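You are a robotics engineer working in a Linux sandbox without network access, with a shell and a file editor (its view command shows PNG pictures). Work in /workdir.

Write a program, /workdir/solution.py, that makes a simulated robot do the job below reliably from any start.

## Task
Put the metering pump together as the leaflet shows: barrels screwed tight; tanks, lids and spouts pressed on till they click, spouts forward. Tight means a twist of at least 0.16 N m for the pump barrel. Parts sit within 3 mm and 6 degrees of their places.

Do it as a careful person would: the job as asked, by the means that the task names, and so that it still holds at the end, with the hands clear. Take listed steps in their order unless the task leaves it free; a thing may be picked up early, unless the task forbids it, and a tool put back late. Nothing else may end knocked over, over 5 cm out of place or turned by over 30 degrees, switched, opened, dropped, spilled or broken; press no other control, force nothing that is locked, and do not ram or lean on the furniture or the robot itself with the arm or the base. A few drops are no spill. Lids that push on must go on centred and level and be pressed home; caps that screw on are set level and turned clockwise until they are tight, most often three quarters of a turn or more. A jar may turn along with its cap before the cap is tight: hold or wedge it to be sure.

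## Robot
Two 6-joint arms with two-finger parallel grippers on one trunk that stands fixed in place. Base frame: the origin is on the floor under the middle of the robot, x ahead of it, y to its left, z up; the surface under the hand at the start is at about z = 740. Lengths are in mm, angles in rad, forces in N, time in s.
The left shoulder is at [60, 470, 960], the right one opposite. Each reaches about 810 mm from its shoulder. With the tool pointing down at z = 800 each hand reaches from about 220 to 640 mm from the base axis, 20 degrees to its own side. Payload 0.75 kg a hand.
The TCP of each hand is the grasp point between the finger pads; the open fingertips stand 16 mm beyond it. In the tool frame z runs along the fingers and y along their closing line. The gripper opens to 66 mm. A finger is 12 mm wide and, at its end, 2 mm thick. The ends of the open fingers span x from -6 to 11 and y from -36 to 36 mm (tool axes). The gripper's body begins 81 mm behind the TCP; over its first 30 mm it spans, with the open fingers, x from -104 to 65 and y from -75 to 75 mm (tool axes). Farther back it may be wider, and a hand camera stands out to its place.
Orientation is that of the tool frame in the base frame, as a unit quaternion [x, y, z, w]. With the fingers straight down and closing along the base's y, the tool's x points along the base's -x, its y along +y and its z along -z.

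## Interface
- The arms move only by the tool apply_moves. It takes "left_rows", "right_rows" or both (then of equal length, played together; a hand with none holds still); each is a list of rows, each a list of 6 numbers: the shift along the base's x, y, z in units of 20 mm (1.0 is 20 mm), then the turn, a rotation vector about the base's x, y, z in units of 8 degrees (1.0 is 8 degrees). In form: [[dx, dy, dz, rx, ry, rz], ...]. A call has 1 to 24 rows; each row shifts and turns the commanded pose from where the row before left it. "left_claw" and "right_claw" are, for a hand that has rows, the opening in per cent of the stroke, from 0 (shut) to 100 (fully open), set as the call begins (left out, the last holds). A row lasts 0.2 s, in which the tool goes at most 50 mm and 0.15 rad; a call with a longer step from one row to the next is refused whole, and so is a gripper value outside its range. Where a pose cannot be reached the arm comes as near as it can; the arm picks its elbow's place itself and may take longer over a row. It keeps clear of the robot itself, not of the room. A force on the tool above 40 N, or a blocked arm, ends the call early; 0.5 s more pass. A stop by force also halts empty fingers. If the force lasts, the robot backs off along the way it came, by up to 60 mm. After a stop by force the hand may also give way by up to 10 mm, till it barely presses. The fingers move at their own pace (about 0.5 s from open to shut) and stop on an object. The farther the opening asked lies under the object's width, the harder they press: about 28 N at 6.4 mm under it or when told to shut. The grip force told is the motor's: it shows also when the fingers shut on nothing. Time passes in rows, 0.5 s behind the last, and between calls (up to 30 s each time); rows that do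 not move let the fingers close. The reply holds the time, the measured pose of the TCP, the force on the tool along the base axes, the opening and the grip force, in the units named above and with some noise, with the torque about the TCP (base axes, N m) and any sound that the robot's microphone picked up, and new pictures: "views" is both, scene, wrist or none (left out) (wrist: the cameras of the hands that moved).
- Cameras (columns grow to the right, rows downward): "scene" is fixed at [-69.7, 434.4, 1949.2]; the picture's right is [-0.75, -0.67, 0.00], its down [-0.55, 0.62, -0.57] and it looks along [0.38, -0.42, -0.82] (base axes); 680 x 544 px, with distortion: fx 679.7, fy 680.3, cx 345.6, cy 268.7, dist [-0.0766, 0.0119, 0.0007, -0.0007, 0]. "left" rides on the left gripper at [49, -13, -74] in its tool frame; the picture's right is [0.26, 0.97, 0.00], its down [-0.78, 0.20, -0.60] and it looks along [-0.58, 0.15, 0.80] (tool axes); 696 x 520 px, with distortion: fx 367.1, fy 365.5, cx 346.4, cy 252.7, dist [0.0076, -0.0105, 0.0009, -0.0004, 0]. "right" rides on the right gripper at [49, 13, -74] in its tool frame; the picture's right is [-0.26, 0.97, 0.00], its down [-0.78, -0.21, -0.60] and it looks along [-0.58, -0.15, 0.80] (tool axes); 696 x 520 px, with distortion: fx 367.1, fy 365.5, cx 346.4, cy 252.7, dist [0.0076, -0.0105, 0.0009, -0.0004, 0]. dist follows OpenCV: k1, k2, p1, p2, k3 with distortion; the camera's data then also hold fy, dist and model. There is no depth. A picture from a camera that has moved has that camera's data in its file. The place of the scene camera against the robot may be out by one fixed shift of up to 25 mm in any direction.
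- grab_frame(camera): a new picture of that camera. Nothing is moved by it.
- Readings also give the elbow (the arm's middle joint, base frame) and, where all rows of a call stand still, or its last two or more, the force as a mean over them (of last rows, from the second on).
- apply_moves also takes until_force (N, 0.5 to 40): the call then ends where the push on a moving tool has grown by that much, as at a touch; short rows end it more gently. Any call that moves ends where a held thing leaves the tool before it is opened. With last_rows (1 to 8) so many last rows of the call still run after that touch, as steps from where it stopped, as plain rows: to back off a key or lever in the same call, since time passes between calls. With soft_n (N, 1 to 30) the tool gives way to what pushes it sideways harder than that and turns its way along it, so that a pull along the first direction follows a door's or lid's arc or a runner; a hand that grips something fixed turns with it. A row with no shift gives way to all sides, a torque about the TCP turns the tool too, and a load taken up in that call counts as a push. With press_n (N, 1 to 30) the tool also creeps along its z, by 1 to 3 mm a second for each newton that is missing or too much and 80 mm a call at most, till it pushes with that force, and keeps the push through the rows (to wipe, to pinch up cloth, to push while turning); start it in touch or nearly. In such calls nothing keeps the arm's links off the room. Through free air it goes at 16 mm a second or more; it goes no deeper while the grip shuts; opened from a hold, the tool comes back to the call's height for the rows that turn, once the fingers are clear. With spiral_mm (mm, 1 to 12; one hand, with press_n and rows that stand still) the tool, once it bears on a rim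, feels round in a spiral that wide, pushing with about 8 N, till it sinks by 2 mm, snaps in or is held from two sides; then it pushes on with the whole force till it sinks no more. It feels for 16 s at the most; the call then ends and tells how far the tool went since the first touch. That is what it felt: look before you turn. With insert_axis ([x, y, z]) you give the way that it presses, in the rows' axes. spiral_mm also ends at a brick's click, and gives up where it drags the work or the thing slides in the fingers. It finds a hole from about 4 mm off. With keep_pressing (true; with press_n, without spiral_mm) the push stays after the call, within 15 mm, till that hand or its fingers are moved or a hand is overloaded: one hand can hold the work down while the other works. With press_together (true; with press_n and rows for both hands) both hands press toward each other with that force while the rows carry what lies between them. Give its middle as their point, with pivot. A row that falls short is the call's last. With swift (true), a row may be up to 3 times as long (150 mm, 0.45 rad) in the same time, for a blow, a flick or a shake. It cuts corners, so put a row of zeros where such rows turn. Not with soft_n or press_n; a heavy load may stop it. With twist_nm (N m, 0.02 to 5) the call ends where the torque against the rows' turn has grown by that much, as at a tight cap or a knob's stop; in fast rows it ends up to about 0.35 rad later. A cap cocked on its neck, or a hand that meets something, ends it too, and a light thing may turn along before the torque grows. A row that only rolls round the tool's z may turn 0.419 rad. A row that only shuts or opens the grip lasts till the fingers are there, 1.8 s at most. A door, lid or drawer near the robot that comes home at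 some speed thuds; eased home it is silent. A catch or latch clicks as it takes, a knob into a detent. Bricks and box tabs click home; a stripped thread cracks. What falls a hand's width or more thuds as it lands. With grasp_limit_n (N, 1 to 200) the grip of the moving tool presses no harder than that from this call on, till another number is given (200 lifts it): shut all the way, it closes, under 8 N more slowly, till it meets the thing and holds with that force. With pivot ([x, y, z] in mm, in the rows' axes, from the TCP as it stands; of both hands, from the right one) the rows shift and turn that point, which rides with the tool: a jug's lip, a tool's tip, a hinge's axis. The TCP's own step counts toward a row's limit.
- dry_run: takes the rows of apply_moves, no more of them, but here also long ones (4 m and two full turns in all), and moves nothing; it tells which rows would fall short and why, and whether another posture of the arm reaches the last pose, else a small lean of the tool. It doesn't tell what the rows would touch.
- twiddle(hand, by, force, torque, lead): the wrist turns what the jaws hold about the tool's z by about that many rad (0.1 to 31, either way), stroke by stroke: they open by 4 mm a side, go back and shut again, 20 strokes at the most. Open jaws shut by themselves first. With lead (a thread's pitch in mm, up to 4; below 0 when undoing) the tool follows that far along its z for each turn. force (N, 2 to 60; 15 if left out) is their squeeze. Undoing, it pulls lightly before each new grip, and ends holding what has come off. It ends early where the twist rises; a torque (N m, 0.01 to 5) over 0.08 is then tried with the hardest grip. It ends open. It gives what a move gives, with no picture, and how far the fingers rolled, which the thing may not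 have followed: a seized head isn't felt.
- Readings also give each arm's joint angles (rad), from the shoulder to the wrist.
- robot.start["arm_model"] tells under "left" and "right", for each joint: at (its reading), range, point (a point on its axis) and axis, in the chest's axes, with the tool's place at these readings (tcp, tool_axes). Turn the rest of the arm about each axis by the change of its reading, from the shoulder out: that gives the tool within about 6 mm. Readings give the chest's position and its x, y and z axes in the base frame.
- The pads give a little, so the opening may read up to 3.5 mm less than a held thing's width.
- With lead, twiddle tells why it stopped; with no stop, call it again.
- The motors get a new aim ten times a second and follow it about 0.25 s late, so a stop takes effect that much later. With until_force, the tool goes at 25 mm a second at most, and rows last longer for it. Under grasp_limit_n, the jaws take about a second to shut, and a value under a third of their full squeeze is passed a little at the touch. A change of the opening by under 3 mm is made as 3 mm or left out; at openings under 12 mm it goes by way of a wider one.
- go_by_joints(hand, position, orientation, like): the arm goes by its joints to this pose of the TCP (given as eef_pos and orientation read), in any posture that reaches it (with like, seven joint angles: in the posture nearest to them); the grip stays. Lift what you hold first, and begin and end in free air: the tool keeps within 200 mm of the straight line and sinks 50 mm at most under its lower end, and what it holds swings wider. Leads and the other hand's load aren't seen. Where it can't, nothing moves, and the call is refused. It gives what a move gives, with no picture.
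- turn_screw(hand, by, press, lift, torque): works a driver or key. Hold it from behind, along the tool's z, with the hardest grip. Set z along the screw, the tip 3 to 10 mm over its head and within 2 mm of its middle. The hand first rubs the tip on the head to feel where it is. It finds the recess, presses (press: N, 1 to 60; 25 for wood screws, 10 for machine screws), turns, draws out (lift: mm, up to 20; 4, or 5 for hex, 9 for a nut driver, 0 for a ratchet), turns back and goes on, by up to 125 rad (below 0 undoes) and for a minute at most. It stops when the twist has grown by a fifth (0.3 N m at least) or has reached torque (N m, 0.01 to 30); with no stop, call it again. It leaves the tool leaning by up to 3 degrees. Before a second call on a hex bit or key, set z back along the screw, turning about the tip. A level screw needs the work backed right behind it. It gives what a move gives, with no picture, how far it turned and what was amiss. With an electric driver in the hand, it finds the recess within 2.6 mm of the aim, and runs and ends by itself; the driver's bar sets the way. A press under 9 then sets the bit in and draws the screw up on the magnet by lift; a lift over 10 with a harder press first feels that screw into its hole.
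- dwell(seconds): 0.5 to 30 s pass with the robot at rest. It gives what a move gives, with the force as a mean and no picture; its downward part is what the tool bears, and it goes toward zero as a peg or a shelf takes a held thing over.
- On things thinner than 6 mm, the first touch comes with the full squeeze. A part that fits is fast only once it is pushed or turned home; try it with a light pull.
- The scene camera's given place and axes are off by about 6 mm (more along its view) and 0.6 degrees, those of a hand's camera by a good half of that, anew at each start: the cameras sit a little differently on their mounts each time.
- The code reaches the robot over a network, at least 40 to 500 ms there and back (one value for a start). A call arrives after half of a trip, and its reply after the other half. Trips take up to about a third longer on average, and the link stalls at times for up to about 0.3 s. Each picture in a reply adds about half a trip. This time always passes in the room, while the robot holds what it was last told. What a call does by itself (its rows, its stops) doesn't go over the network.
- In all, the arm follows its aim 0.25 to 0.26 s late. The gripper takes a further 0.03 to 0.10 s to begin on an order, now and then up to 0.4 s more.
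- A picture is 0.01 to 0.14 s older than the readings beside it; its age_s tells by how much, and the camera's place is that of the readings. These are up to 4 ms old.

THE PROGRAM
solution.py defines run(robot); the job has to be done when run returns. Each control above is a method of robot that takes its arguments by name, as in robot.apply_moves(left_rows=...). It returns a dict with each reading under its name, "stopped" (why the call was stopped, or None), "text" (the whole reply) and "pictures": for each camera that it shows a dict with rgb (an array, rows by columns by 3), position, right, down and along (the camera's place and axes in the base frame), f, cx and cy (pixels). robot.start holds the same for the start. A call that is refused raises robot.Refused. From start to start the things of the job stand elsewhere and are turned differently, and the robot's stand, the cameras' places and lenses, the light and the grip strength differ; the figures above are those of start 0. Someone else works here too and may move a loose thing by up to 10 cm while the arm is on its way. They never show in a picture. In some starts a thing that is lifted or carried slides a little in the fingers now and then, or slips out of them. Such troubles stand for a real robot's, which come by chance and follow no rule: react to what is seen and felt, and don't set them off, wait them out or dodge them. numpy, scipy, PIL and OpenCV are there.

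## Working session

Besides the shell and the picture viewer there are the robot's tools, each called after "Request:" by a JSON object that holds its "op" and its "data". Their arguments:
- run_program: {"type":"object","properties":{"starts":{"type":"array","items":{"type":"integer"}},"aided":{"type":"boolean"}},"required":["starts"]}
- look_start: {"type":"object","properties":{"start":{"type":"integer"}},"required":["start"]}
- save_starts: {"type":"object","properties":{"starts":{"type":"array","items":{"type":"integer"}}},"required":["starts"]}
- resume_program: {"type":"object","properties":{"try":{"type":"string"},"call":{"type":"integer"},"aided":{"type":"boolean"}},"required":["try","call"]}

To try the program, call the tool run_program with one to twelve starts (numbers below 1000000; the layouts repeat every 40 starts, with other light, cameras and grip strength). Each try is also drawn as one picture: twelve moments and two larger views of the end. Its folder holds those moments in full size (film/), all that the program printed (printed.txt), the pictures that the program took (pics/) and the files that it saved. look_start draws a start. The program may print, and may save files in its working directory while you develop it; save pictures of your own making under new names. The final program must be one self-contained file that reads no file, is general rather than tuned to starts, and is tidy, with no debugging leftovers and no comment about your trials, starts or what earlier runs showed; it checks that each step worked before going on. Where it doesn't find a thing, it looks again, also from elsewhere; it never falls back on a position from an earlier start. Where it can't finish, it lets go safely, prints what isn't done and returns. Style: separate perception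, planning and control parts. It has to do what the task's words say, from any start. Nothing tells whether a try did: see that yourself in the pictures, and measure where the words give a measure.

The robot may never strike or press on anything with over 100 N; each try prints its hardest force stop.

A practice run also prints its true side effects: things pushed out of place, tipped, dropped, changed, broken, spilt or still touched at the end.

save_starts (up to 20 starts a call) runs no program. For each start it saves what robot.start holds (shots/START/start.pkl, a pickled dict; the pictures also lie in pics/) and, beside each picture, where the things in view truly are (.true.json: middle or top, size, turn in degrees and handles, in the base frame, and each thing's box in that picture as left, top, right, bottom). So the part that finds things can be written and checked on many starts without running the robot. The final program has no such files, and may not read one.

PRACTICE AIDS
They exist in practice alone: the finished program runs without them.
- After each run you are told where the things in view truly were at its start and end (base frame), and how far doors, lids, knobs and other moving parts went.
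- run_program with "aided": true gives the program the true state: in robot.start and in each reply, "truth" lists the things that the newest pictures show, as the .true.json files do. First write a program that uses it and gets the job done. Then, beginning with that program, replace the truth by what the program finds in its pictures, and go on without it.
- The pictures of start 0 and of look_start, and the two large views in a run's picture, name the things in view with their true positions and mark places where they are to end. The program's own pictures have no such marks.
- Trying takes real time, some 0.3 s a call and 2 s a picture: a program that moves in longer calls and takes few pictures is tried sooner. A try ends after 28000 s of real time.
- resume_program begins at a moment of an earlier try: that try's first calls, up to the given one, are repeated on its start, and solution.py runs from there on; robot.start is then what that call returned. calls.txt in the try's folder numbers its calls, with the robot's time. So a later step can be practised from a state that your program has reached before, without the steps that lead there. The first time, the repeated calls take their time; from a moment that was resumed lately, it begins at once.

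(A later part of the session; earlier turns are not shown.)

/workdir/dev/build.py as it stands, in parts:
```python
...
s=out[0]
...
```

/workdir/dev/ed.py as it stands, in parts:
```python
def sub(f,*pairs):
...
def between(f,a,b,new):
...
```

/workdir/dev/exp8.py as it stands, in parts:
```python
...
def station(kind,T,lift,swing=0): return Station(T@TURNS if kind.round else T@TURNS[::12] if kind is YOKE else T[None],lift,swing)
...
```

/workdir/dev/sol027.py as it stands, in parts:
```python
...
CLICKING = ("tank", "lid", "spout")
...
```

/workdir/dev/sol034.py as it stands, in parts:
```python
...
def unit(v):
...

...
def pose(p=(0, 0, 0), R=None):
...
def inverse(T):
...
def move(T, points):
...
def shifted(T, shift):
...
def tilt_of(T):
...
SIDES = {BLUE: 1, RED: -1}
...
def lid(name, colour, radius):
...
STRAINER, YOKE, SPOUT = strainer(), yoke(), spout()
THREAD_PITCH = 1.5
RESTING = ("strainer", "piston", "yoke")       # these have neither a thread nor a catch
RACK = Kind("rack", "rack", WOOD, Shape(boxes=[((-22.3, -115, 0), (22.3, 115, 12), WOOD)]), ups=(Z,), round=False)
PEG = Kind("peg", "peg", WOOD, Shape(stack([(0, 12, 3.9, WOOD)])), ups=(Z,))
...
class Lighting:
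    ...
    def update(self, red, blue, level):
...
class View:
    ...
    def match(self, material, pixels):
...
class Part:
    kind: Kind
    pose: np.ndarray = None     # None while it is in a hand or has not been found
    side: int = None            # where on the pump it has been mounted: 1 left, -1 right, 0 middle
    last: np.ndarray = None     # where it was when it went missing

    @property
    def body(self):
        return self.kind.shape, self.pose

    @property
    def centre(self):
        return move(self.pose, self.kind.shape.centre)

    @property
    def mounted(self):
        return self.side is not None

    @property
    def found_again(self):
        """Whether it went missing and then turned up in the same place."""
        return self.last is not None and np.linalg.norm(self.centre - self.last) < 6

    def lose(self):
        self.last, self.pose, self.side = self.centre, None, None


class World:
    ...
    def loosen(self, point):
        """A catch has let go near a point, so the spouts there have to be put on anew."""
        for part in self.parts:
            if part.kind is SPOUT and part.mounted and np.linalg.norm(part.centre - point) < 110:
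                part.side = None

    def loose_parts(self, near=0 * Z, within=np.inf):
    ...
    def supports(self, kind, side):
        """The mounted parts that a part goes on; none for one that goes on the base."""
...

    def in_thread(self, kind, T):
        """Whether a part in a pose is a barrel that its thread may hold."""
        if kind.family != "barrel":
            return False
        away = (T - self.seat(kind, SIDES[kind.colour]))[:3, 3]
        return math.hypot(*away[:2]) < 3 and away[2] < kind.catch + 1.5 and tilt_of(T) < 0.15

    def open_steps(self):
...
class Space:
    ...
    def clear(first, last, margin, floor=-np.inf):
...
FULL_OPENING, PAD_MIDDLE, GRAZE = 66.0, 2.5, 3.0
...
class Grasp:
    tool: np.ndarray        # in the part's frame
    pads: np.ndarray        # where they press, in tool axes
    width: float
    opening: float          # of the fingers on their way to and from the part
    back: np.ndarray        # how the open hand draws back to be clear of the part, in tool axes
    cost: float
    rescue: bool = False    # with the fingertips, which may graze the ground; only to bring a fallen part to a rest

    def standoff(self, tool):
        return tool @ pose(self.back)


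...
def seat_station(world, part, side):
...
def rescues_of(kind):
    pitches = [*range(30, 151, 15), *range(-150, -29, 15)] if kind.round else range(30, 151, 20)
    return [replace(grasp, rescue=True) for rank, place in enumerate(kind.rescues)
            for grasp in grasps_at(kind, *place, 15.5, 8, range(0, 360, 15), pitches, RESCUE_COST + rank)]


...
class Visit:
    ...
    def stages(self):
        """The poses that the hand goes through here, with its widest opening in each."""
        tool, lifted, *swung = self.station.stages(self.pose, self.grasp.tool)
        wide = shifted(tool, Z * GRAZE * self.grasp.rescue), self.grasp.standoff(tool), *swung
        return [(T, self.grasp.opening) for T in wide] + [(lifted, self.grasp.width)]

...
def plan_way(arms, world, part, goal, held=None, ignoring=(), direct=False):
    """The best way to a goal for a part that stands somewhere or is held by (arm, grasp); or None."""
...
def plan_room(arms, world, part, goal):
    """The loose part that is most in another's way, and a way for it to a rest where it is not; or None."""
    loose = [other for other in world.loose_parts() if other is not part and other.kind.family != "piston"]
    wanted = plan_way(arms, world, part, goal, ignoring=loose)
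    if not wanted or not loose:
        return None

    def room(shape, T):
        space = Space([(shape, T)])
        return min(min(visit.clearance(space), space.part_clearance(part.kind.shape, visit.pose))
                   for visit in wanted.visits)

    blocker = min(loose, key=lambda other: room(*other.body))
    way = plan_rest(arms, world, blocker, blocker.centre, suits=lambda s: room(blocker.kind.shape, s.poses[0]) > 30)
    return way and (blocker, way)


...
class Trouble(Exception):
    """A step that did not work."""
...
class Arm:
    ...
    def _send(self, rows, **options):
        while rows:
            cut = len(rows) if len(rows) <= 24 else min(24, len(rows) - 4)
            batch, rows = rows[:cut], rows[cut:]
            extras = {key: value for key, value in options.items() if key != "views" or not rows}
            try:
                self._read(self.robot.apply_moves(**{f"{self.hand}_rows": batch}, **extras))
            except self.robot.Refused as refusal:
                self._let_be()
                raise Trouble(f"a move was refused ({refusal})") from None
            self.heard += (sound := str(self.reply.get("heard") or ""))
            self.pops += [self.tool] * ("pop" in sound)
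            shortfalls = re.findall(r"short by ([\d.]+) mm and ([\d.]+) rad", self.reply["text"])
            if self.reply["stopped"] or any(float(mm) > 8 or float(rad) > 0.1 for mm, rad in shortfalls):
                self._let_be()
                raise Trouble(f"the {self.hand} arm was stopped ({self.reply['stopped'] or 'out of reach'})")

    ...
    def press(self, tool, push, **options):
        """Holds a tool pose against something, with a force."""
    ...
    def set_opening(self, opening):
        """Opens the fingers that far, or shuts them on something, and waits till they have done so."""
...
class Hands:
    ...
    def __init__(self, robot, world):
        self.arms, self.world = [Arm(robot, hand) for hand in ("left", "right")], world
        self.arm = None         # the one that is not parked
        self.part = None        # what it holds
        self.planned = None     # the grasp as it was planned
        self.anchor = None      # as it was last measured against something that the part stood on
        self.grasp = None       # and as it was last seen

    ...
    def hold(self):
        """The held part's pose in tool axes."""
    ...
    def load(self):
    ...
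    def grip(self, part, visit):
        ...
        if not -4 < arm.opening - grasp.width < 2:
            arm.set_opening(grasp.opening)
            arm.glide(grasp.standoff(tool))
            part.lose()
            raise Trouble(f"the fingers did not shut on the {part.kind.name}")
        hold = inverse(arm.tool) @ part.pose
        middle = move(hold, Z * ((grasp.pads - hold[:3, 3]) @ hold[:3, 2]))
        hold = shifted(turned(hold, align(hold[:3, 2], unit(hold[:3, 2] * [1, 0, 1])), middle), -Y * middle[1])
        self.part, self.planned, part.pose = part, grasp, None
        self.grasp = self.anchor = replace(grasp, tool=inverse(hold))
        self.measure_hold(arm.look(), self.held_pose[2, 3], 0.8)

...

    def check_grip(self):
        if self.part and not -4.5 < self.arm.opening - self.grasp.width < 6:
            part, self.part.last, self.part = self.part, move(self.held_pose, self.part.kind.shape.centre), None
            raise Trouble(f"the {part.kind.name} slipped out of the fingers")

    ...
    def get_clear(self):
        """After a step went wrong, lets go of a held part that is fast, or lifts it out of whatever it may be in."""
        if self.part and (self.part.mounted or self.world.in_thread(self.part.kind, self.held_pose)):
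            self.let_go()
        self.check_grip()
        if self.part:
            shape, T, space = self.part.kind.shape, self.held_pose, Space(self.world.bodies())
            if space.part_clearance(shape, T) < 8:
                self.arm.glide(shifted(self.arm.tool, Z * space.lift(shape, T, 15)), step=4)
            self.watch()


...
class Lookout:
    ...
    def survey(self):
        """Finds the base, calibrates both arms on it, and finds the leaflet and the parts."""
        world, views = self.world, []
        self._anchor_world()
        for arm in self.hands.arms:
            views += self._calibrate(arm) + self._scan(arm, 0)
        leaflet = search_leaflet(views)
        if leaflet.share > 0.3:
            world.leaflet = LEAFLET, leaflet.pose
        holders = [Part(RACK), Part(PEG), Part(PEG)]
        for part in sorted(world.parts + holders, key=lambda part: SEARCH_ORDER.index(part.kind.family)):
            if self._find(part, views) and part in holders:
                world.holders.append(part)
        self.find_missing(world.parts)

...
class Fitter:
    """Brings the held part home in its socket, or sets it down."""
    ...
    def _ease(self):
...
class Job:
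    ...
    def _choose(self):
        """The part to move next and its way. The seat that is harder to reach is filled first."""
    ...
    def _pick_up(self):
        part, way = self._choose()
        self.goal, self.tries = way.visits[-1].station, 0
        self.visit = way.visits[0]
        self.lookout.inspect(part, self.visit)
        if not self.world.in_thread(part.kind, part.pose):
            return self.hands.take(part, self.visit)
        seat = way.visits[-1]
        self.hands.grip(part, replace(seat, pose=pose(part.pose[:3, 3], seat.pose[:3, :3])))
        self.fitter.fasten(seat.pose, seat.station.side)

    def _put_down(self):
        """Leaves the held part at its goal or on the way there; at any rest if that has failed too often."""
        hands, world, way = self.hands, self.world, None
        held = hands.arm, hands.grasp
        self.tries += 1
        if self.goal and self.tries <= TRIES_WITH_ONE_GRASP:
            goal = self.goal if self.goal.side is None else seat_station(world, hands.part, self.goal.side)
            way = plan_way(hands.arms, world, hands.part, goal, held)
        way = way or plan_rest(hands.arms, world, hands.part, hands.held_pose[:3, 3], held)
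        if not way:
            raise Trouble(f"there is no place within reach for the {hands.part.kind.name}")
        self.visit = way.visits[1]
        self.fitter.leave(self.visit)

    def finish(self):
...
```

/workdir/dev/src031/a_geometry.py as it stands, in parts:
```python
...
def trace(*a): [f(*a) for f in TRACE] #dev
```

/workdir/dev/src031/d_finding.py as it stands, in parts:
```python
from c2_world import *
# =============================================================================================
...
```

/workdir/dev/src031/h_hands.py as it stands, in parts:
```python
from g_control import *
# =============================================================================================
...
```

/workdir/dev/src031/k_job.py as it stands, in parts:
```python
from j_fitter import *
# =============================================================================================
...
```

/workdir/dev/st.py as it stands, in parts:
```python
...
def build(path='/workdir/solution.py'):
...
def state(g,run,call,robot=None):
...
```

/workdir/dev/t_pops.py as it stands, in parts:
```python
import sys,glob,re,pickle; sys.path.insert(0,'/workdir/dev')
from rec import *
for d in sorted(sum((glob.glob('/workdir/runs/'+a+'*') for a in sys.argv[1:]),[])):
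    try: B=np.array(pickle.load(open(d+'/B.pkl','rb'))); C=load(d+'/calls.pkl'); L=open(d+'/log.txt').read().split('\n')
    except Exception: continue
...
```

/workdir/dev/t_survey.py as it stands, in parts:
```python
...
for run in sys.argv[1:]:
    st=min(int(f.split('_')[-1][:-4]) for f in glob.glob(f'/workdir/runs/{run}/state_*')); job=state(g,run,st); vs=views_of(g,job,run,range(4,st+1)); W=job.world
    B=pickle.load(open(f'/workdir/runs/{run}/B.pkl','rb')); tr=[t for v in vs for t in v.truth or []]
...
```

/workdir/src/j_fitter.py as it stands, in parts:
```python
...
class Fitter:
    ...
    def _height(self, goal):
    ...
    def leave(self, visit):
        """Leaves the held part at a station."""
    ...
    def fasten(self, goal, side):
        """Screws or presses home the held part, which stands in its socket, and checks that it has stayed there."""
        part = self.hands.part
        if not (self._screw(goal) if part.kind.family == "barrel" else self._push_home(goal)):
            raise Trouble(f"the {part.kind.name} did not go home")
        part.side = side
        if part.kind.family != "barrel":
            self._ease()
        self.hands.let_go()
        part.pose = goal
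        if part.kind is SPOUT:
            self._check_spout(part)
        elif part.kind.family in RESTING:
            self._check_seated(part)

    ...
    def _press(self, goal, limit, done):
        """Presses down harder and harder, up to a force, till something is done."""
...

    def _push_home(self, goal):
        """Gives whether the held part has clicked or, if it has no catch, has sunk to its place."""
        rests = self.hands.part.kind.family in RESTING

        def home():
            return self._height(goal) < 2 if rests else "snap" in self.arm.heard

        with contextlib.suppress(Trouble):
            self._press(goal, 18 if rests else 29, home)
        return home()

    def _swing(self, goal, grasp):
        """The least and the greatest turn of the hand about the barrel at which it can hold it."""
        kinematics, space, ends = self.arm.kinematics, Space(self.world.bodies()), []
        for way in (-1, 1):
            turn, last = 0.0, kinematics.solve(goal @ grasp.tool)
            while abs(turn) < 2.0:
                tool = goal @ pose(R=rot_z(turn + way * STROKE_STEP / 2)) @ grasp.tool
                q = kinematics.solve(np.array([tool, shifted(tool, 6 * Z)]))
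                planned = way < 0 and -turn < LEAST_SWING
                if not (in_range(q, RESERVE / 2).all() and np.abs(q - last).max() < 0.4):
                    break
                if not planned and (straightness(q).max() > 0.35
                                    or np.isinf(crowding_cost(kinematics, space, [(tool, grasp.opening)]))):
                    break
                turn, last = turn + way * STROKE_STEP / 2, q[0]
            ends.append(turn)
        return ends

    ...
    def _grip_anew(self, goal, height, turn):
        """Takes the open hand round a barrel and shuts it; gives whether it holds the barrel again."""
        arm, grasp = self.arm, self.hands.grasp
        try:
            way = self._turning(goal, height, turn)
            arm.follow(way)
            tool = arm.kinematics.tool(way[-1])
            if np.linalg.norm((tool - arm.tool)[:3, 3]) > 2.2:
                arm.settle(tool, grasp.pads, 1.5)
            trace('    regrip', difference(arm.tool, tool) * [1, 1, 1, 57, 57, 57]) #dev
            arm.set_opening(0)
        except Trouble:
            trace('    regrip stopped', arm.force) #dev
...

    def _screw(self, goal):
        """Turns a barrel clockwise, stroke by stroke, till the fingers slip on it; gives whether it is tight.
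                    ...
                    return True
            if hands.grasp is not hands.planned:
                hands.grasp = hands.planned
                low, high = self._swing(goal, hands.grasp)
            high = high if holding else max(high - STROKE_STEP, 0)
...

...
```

```bash
cd /workdir && cat > /tmp/e1.py <<'E'
import sys; sys.path.insert(0,'/workdir/dev')
from ed import *
sub('f2_plan',
 ("    rescue: bool = False    # with the fingertips, which may graze the ground; only to bring a fallen part to a rest\n",
  "    rescue: bool = False    # with the fingertips; only to bring a fallen part to a rest\n"
  "    graze: float = 0.0      # how much nearer than is usual they may come to the ground\n"),
 ("replace(grasp, rescue=True) for","replace(grasp, rescue=True, graze=GRAZE) for"),
 ("        wide = shifted(tool, Z * GRAZE * self.grasp.rescue), self.grasp.standoff(tool), *swung\n",
  "        wide = shifted(tool, Z * self.grasp.graze * (self.station.side is None)), self.grasp.standoff(tool), *swung\n"))
sub('c2_world',
 ("    last: np.ndarray = None     # where it was when it went missing\n",
  "    last: np.ndarray = None     # where it was when it went missing\n"
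  "    shaken: bool = False        # it has clicked home, but may since have come off its catch\n"),
 ("        self.last, self.pose, self.side = self.centre, None, None\n",
  "        self.last, self.pose, self.side, self.shaken = self.centre, None, None, False\n"),
 ('''        """A catch has let go near a point, so the spouts there have to be put on anew."""
        for part in self.parts:
            if part.kind is SPOUT and part.mounted and np.linalg.norm(part.centre - point) < 110:
                part.side = None
''','''        """A catch has let go near a point. Spouts there have to be put on anew, tanks and lids to be pressed again."""
        covered = [tank for lid in self.parts if lid.kind.family == "lid" and (lid.mounted or lid.shaken)
                   for tank in self.supports(lid.kind, SIDES[lid.kind.colour])]
        for part in self.parts:
            if part.mounted and part.kind.family in CLICKING and part not in covered \\
                    and np.linalg.norm(part.centre - point) < 110:
                part.side, part.shaken = None, part.kind is not SPOUT
'''),
 ('''    def in_thread(self, kind, T):
        """Whether a part in a pose is a barrel that its thread may hold."""
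        if kind.family != "barrel":
            return False
''','''    def may_hold(self, part, T):
        """Whether a catch or a thread of the pump may hold a part that is in a pose."""
        kind = part.kind
        if kind.family != "barrel":
            return part.mounted or part.shaken
'''),
 ("        return math.hypot(*away[:2]) < 3 and away[2] < kind.catch + 1.5 and tilt_of(T) < 0.15\n",
  "        return part.mounted or math.hypot(*away[:2]) < 3 and away[2] < kind.catch + 1.5 and tilt_of(T) < 0.15\n"))
sub('b2_kit',
 ('RESTING = ("strainer", "piston", "yoke")       # these have neither a thread nor a catch\n',
  'CLICKING = ("tank", "lid", "spout")            # these have a catch\n'
  'RESTING = ("strainer", "piston", "yoke")       # these have neither a thread nor a catch\n'))
sub('g_control',('self.pops += [self.tool] * ("pop" in sound)','self.pops += [self.tool] * sound.count("pop")'))
sub('h_hands',
 ("        self.planned = None     # the grasp as it was planned\n",
  "        self.taken = None       # the visit at which it was taken, with the grasp as it was planned\n"),
 ("        self.anchor = None      # as it was last measured","        self.anchor = None      # the grasp as it was last measured"),
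 ('''        arm.set_opening(0)
        trace('   shut\'''','''        arm.heard = ""
        arm.set_opening(0)
        trace('   shut\''''),
 ('''        self.part, self.planned, part.pose = part, grasp, None
        self.grasp = self.anchor = replace(grasp, tool=inverse(hold))
''','''        self.part, self.taken, part.pose = part, replace(visit, pose=part.pose), None
        self.grasp = self.anchor = replace(grasp, tool=inverse(hold), graze=grasp.graze + GRAZE)
'''),
 ('''    def check_grip(self):''','''    def visit_back(self):
        """The visit that leaves the held part, as it hangs now, where it was taken."""
        surface, T = self.part.kind.shape.surface, self.taken.tool @ self.hold
        sunk = move(self.taken.pose, surface)[:, 2].min() - move(T, surface)[:, 2].min()
        return replace(self.taken, grasp=self.grasp, pose=shifted(T, Z * sunk))

    def check_grip(self):'''),
 ("        if self.part and (self.part.mounted or self.world.in_thread(self.part.kind, self.held_pose)):",
  "        if self.part and self.world.may_hold(self.part, self.held_pose):"))
sub('j_fitter',
 ("        part.side = side\n","        part.side, part.shaken = side, False\n"),
 ('''            if hands.grasp is not hands.planned:
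                hands.grasp = hands.planned
''','''            if hands.grasp is not hands.taken.grasp:
                hands.grasp = hands.taken.grasp
'''),
 ('''        if not (self._screw(goal) if part.kind.family == "barrel" else self._push_home(goal)):
''','''        work = self._click if part.kind.family in CLICKING else self._sink if part.kind.family in RESTING else self._screw
        if not work(goal):
'''))
between('j_fitter','    def _push_home(self, goal):','    def _swing(self','''    def _sink(self, goal):
        """Presses on a held part that has no catch; gives whether it has sunk to its place."""
        with contextlib.suppress(Trouble):
            self._press(goal, 18, lambda: self._height(goal) < 2)
        return self._height(goal) < 2

    def _click(self, goal):
        """Presses on the held part; gives whether it has clicked.

        A tank can come off its catch under its lid, and then has to click once more.
        """
        arm, part = self.arm, self.hands.part
        undone = [] if part.kind is SPOUT else arm.pops

        def clicks():
            return arm.heard.count("snap") - len(undone)

        with contextlib.suppress(Trouble):
            self._press(goal, 29, lambda: clicks() > 0)
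        if clicks() + part.shaken > 0:
            undone.clear()
        return "snap" in arm.heard or part.shaken

''')
sub('k_job',
 ("        if not self.world.in_thread(part.kind, part.pose):","        if not self.world.may_hold(part, part.pose):"),
 ('''        if not way:
            raise Trouble(f"there is no place within reach for the {hands.part.kind.name}")
''','''        if not way:
            self.visit, name = hands.visit_back(), hands.part.kind.name
            self.fitter.leave(self.visit)
            raise Trouble(f"there was no place within reach for the {name} but the one that it came from")
'''))
E
cat dev/ed.py; python /tmp/e1.py; grep -n "in_thread\|planned\b\|_push_home" src/*.py; sed -n 44,62p src/j_fitter.py; grep -n "def _sink" -B6 -A32 src/j_fitter.py
```

```text
def sub(f,*pairs):
    f='/workdir/src/'+f.removesuffix('.py')+'.py'; s=open(f).read()
    for a,b in pairs:
        assert s.count(a)==1,(f,a,s.count(a))
        s=s.replace(a,b)
    open(f,'w').write(s)
def between(f,a,b,new):
    f='/workdir/src/'+f.removesuffix('.py')+'.py'; s=open(f).read(); assert s.count(a)==1,(a,s.count(a))
    i=s.index(a); j=s.index(b,i+1) if b else len(s); open(f,'w').write(s[:i]+new+s[j:])
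src/a_geometry.py:4:part. Control takes, carries and fits the parts and checks every step; a step that fails is planned anew.
src/h_hands.py:14:        self.taken = None       # the visit at which it was taken, with the grasp as it was planned
src/j_fitter.py:194:                planned = way < 0 and -turn < LEAST_SWING
src/j_fitter.py:197:                if not planned and (straightness(q).max() > 0.35
        self._insert(visit, socket)
        self.fasten(socket.where(), side)

    def fasten(self, goal, side):
        """Screws or presses home the held part, which stands in its socket, and checks that it has stayed there."""
        part = self.hands.part
        work = self._click if part.kind.family in CLICKING else self._sink if part.kind.family in RESTING else self._screw
        if not work(goal):
            raise Trouble(f"the {part.kind.name} did not go home")
        part.side, part.shaken = side, False
        if part.kind.family != "barrel":
            self._ease()
        self.hands.let_go()
        part.pose = goal
        if part.kind is SPOUT:
            self._check_spout(part)
        elif part.kind.family in RESTING:
            self._check_seated(part)

157-            arm.press(shifted(tool, 2 * way), -Z * max(force - 8, 0))
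158-            trace(f'    wiggle', (self.hands.held_pose - goal)[:3, 3], arm.force, arm.heard) #dev
159-
160-    def _ease(self):
161-        self.arm.press(self.arm.tool, -Z * 2)
162-
163:    def _sink(self, goal):
164-        """Presses on a held part that has no catch; gives whether it has sunk to its place."""
165-        with contextlib.suppress(Trouble):
166-            self._press(goal, 18, lambda: self._height(goal) < 2)
167-        return self._height(goal) < 2
168-
169-    def _click(self, goal):
170-        """Presses on the held part; gives whether it has clicked.
171-
172-        A tank can come off its catch under its lid, and then has to click once more.
173-        """
174-        arm, part = self.arm, self.hands.part
175-        undone = [] if part.kind is SPOUT else arm.pops
176-
177-        def clicks():
178-            return arm.heard.count("snap") - len(undone)
179-
180-        with contextlib.suppress(Trouble):
181-            self._press(goal, 29, lambda: clicks() > 0)
182-        if clicks() + part.shaken > 0:
183-            undone.clear()
184-        return "snap" in arm.heard or part.shaken
185-
186-    def _swing(self, goal, grasp):
187-        """The least and the greatest turn of the hand about the barrel at which it can hold it."""
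188-        kinematics, space, ends = self.arm.kinematics, Space(self.world.bodies()), []
189-        for way in (-1, 1):
190-            turn, last = 0.0, kinematics.solve(goal @ grasp.tool)
191-            while abs(turn) < 2.0:
192-                tool = goal @ pose(R=rot_z(turn + way * STROKE_STEP / 2)) @ grasp.tool
193-                q = kinematics.solve(np.array([tool, shifted(tool, 6 * Z)]))
194-                planned = way < 0 and -turn < LEAST_SWING
195-                if not (in_range(q, RESERVE / 2).all() and np.abs(q - last).max() < 0.4):
```

```bash
cd /workdir && cat > /tmp/e2.py <<'E'
import sys; sys.path.insert(0,'/workdir/dev')
from ed import *
sub('j_fitter',
 ('''        part = self.hands.part
        work = self._click if part.kind.family in CLICKING else self._sink if part.kind.family in RESTING else self._screw
''','''        part, family = self.hands.part, self.hands.part.kind.family
        work = self._click if family in CLICKING else self._sink if family in RESTING else self._screw
'''),
 ('''        if part.kind.family != "barrel":
            self._ease()''','''        if family != "barrel":
            self._ease()'''),
 ("        elif part.kind.family in RESTING:\n            self._check_seated","        elif family in RESTING:\n            self._check_seated"))
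sub('k_job',
 ('''        for arm in self.hands.arms:
            while arm.pops:
''','''        if self.hands.part and self.hands.part.kind.family == "lid":
            return      # pressing it on will also bring its tank home
        for arm in self.hands.arms:
            while arm.pops:
'''))
sub('f2_plan',
 ('''    loose = [other for other in world.loose_parts() if other is not part and other.kind.family != "piston"]
''','''    loose = [other for other in world.loose_parts()
             if other is not part and other.kind.family != "piston" and not other.shaken]
'''))
E
python /tmp/e2.py
cat >> dev/harness.py <<'E'
if os.path.exists('/workdir/dev/poptest.txt'):
    _click,_fasten,_done=Fitter._click,Fitter.fasten,[]
    def _chosen(f): return any(np.abs(np.array(f.arm.robot.start['left_eef_pos'])-p).max()<2 for p in eval(open('/workdir/dev/poptest.txt').read()))
    def _shove(f):
        arm=f.arm; here=arm.tool; way=unit(here[:3,1]*[1,1,0]); n=len(arm.pops)
        for k in range(2,22,2):
            arm.press(shifted(here,way*k),Z*2); trace('TEST shove',k,arm.force,(arm.tool-here)[:3,3],arm.heard)
            if len(arm.pops)>n: break
        arm.press(shifted(here,-way*2),0*Z); arm.press(here,0*Z)
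    def _click2(self,goal):
        p=self.hands.part
        if not _chosen(self) or p.kind in _done: return _click(self,goal)
        first=not any(k.family==p.kind.family for k in _done); _done.append(p.kind)
        if p.kind.family=='lid' and first: _shove(self)
        ok=_click(self,goal)
        if p.kind.family in('lid','tank') and not first: self._ease(); _shove(self)
        return ok
    def _fasten2(self,goal,side):
        p=self.hands.part; _fasten(self,goal,side)
        if p.kind is YOKE and _chosen(self): trace('TEST fake pop'); self.arm.pops.append(shifted(goal,Z*30))
    Fitter._click,Fitter.fasten=_click2,_fasten2
E
python - <<'E'
import sys,pickle; sys.path.insert(0,'/workdir/dev')
out=[]
for r in ('033_start110','033_start116','033_start121','030_start48'):
    out.append([float(x) for x in pickle.load(open(f'/workdir/runs/{r}/calls.pkl','rb'))[2]['left_eef_pos']])
print(out); open('/workdir/dev/poptest.txt','w').write(repr(out))
E
python dev/build.py dev && cat > dev/t_126.py <<'E'
import sys; sys.path.insert(0,'/workdir/dev')
from st import *
g=build(); globals().update({k:v for k,v in g.items() if not k.startswith('__')})
np.set_printoptions(precision=2,suppress=True,linewidth=160)
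job=state(g,'035_start126',441); h=job.hands; w=job.world
h.grasp=replace(h.grasp,graze=6.0)
way=plan_way(h.arms,w,h.part,seat_station(w,h.part,-1),(h.arm,h.grasp))
print(way and [(v.arm.hand,v.pose[:3,3],round(tilt_of(v.pose),2)) for v in way.visits],way and way.cost)
h.taken=job.visit or way.visits[0]; print(h.visit_back().pose)
job=state(g,'035_start126',427); print(job._choose()[1].cost)
# re-press plans with the yoke on
import glob,re
for d in sorted(glob.glob('/workdir/runs/033_*'))+['/workdir/runs/030_start48','/workdir/runs/030_start49']:
    n=[int(m[1]) for l in open(d+'/log.txt') if (m:=re.match(r'\[(\d+)\] ===== spout',l))][0]
    ns=sorted(int(x.split('_')[-1][:-4]) for x in glob.glob(d+'/state_*'))
    job=state(g,d.split('/')[-1],max(k for k in ns if k<=n)); w=job.world
    w.loosen(move(w.base,[-18,0,135])); o=[]
    for p in [p for p in w.parts if p.shaken]:
        way=plan_way(job.hands.arms,w,p,seat_station(w,p,SIDES[p.kind.colour]))
        o.append((p.kind.name,way and (len(way.visits),way.visits[0].arm.hand,round(way.cost,1))))
    print(d[-8:],o,flush=True)
E
timeout 500 python dev/t_126.py
```

```text
[[262.3, 124.6, 1089.5], [283.4, 63.3, 1052.6], [350.2, 52.2, 1030.1], [347.4, 689.2, 965.1]]
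[('right', array([ 205.71, -214.3 ,   18.01]), 1.58), ('right', array([  61.85, -160.88,    5.8 ]), 1.57), ('right', array([  61.85, -160.88,    5.8 ]), 1.57), ('right', array([ 51.86, -44.9 ,  30.04]), 0.0)] 14.509687784490716
[[  -0.01   -0.01    1.    205.71]
 [   0.26    0.97    0.01 -214.3 ]
 [  -0.97    0.26   -0.01   18.01]
 [   0.      0.      0.      1.  ]]
17.078165372424657
start110 [('blue lid', (2, 'left', np.float64(0.9))), ('red lid', (2, 'right', np.float64(0.5)))]
start111 [('blue lid', (2, 'left', np.float64(0.9))), ('red lid', (2, 'right', np.float64(0.5)))]
start112 [('blue lid', (2, 'left', np.float64(0.8))), ('red lid', (2, 'left', np.float64(0.3)))]
start113 [('blue lid', (2, 'left', np.float64(1.1))), ('red lid', (2, 'right', np.float64(0.4)))]
start114 [('blue lid', (2, 'left', np.float64(1.0))), ('red lid', (2, 'right', np.float64(0.2)))]
start115 [('blue lid', (2, 'left', np.float64(0.8))), ('red lid', (2, 'left', np.float64(0.3)))]
start116 [('blue lid', (2, 'left', np.float64(1.2))), ('red lid', (2, 'right', np.float64(0.3)))]
start117 [('blue lid', (2, 'left', np.float64(0.8))), ('red lid', (2, 'left', np.float64(0.3)))]
start118 [('blue lid', (2, 'right', np.float64(0.9))), ('red lid', (2, 'right', np.float64(0.2)))]
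start119 [('blue lid', (2, 'right', np.float64(0.9))), ('red lid', (2, 'right', np.float64(0.2)))]
start120 [('blue lid', (2, 'right', np.float64(0.9))), ('red lid', (2, 'right', np.float64(0.2)))]
start121 [('blue lid', (2, 'right', np.float64(0.9))), ('red lid', (2, 'right', np.float64(0.2)))]
_start48 [('blue lid', (2, 'left', np.float64(4.0))), ('red lid', (2, 'right', np.float64(1.1)))]
_start49 [('blue lid', (2, 'left', np.float64(1.5))), ('red lid', (2, 'right', np.float64(0.5)))]
```

```bash
cd /workdir && echo "[[262.3, 124.6, 1089.5], [283.4, 63.3, 1052.6], [350.2, 52.2, 1030.1]]" > dev/poptest.txt && python dev/build.py dev
```

```text
(no output)
```

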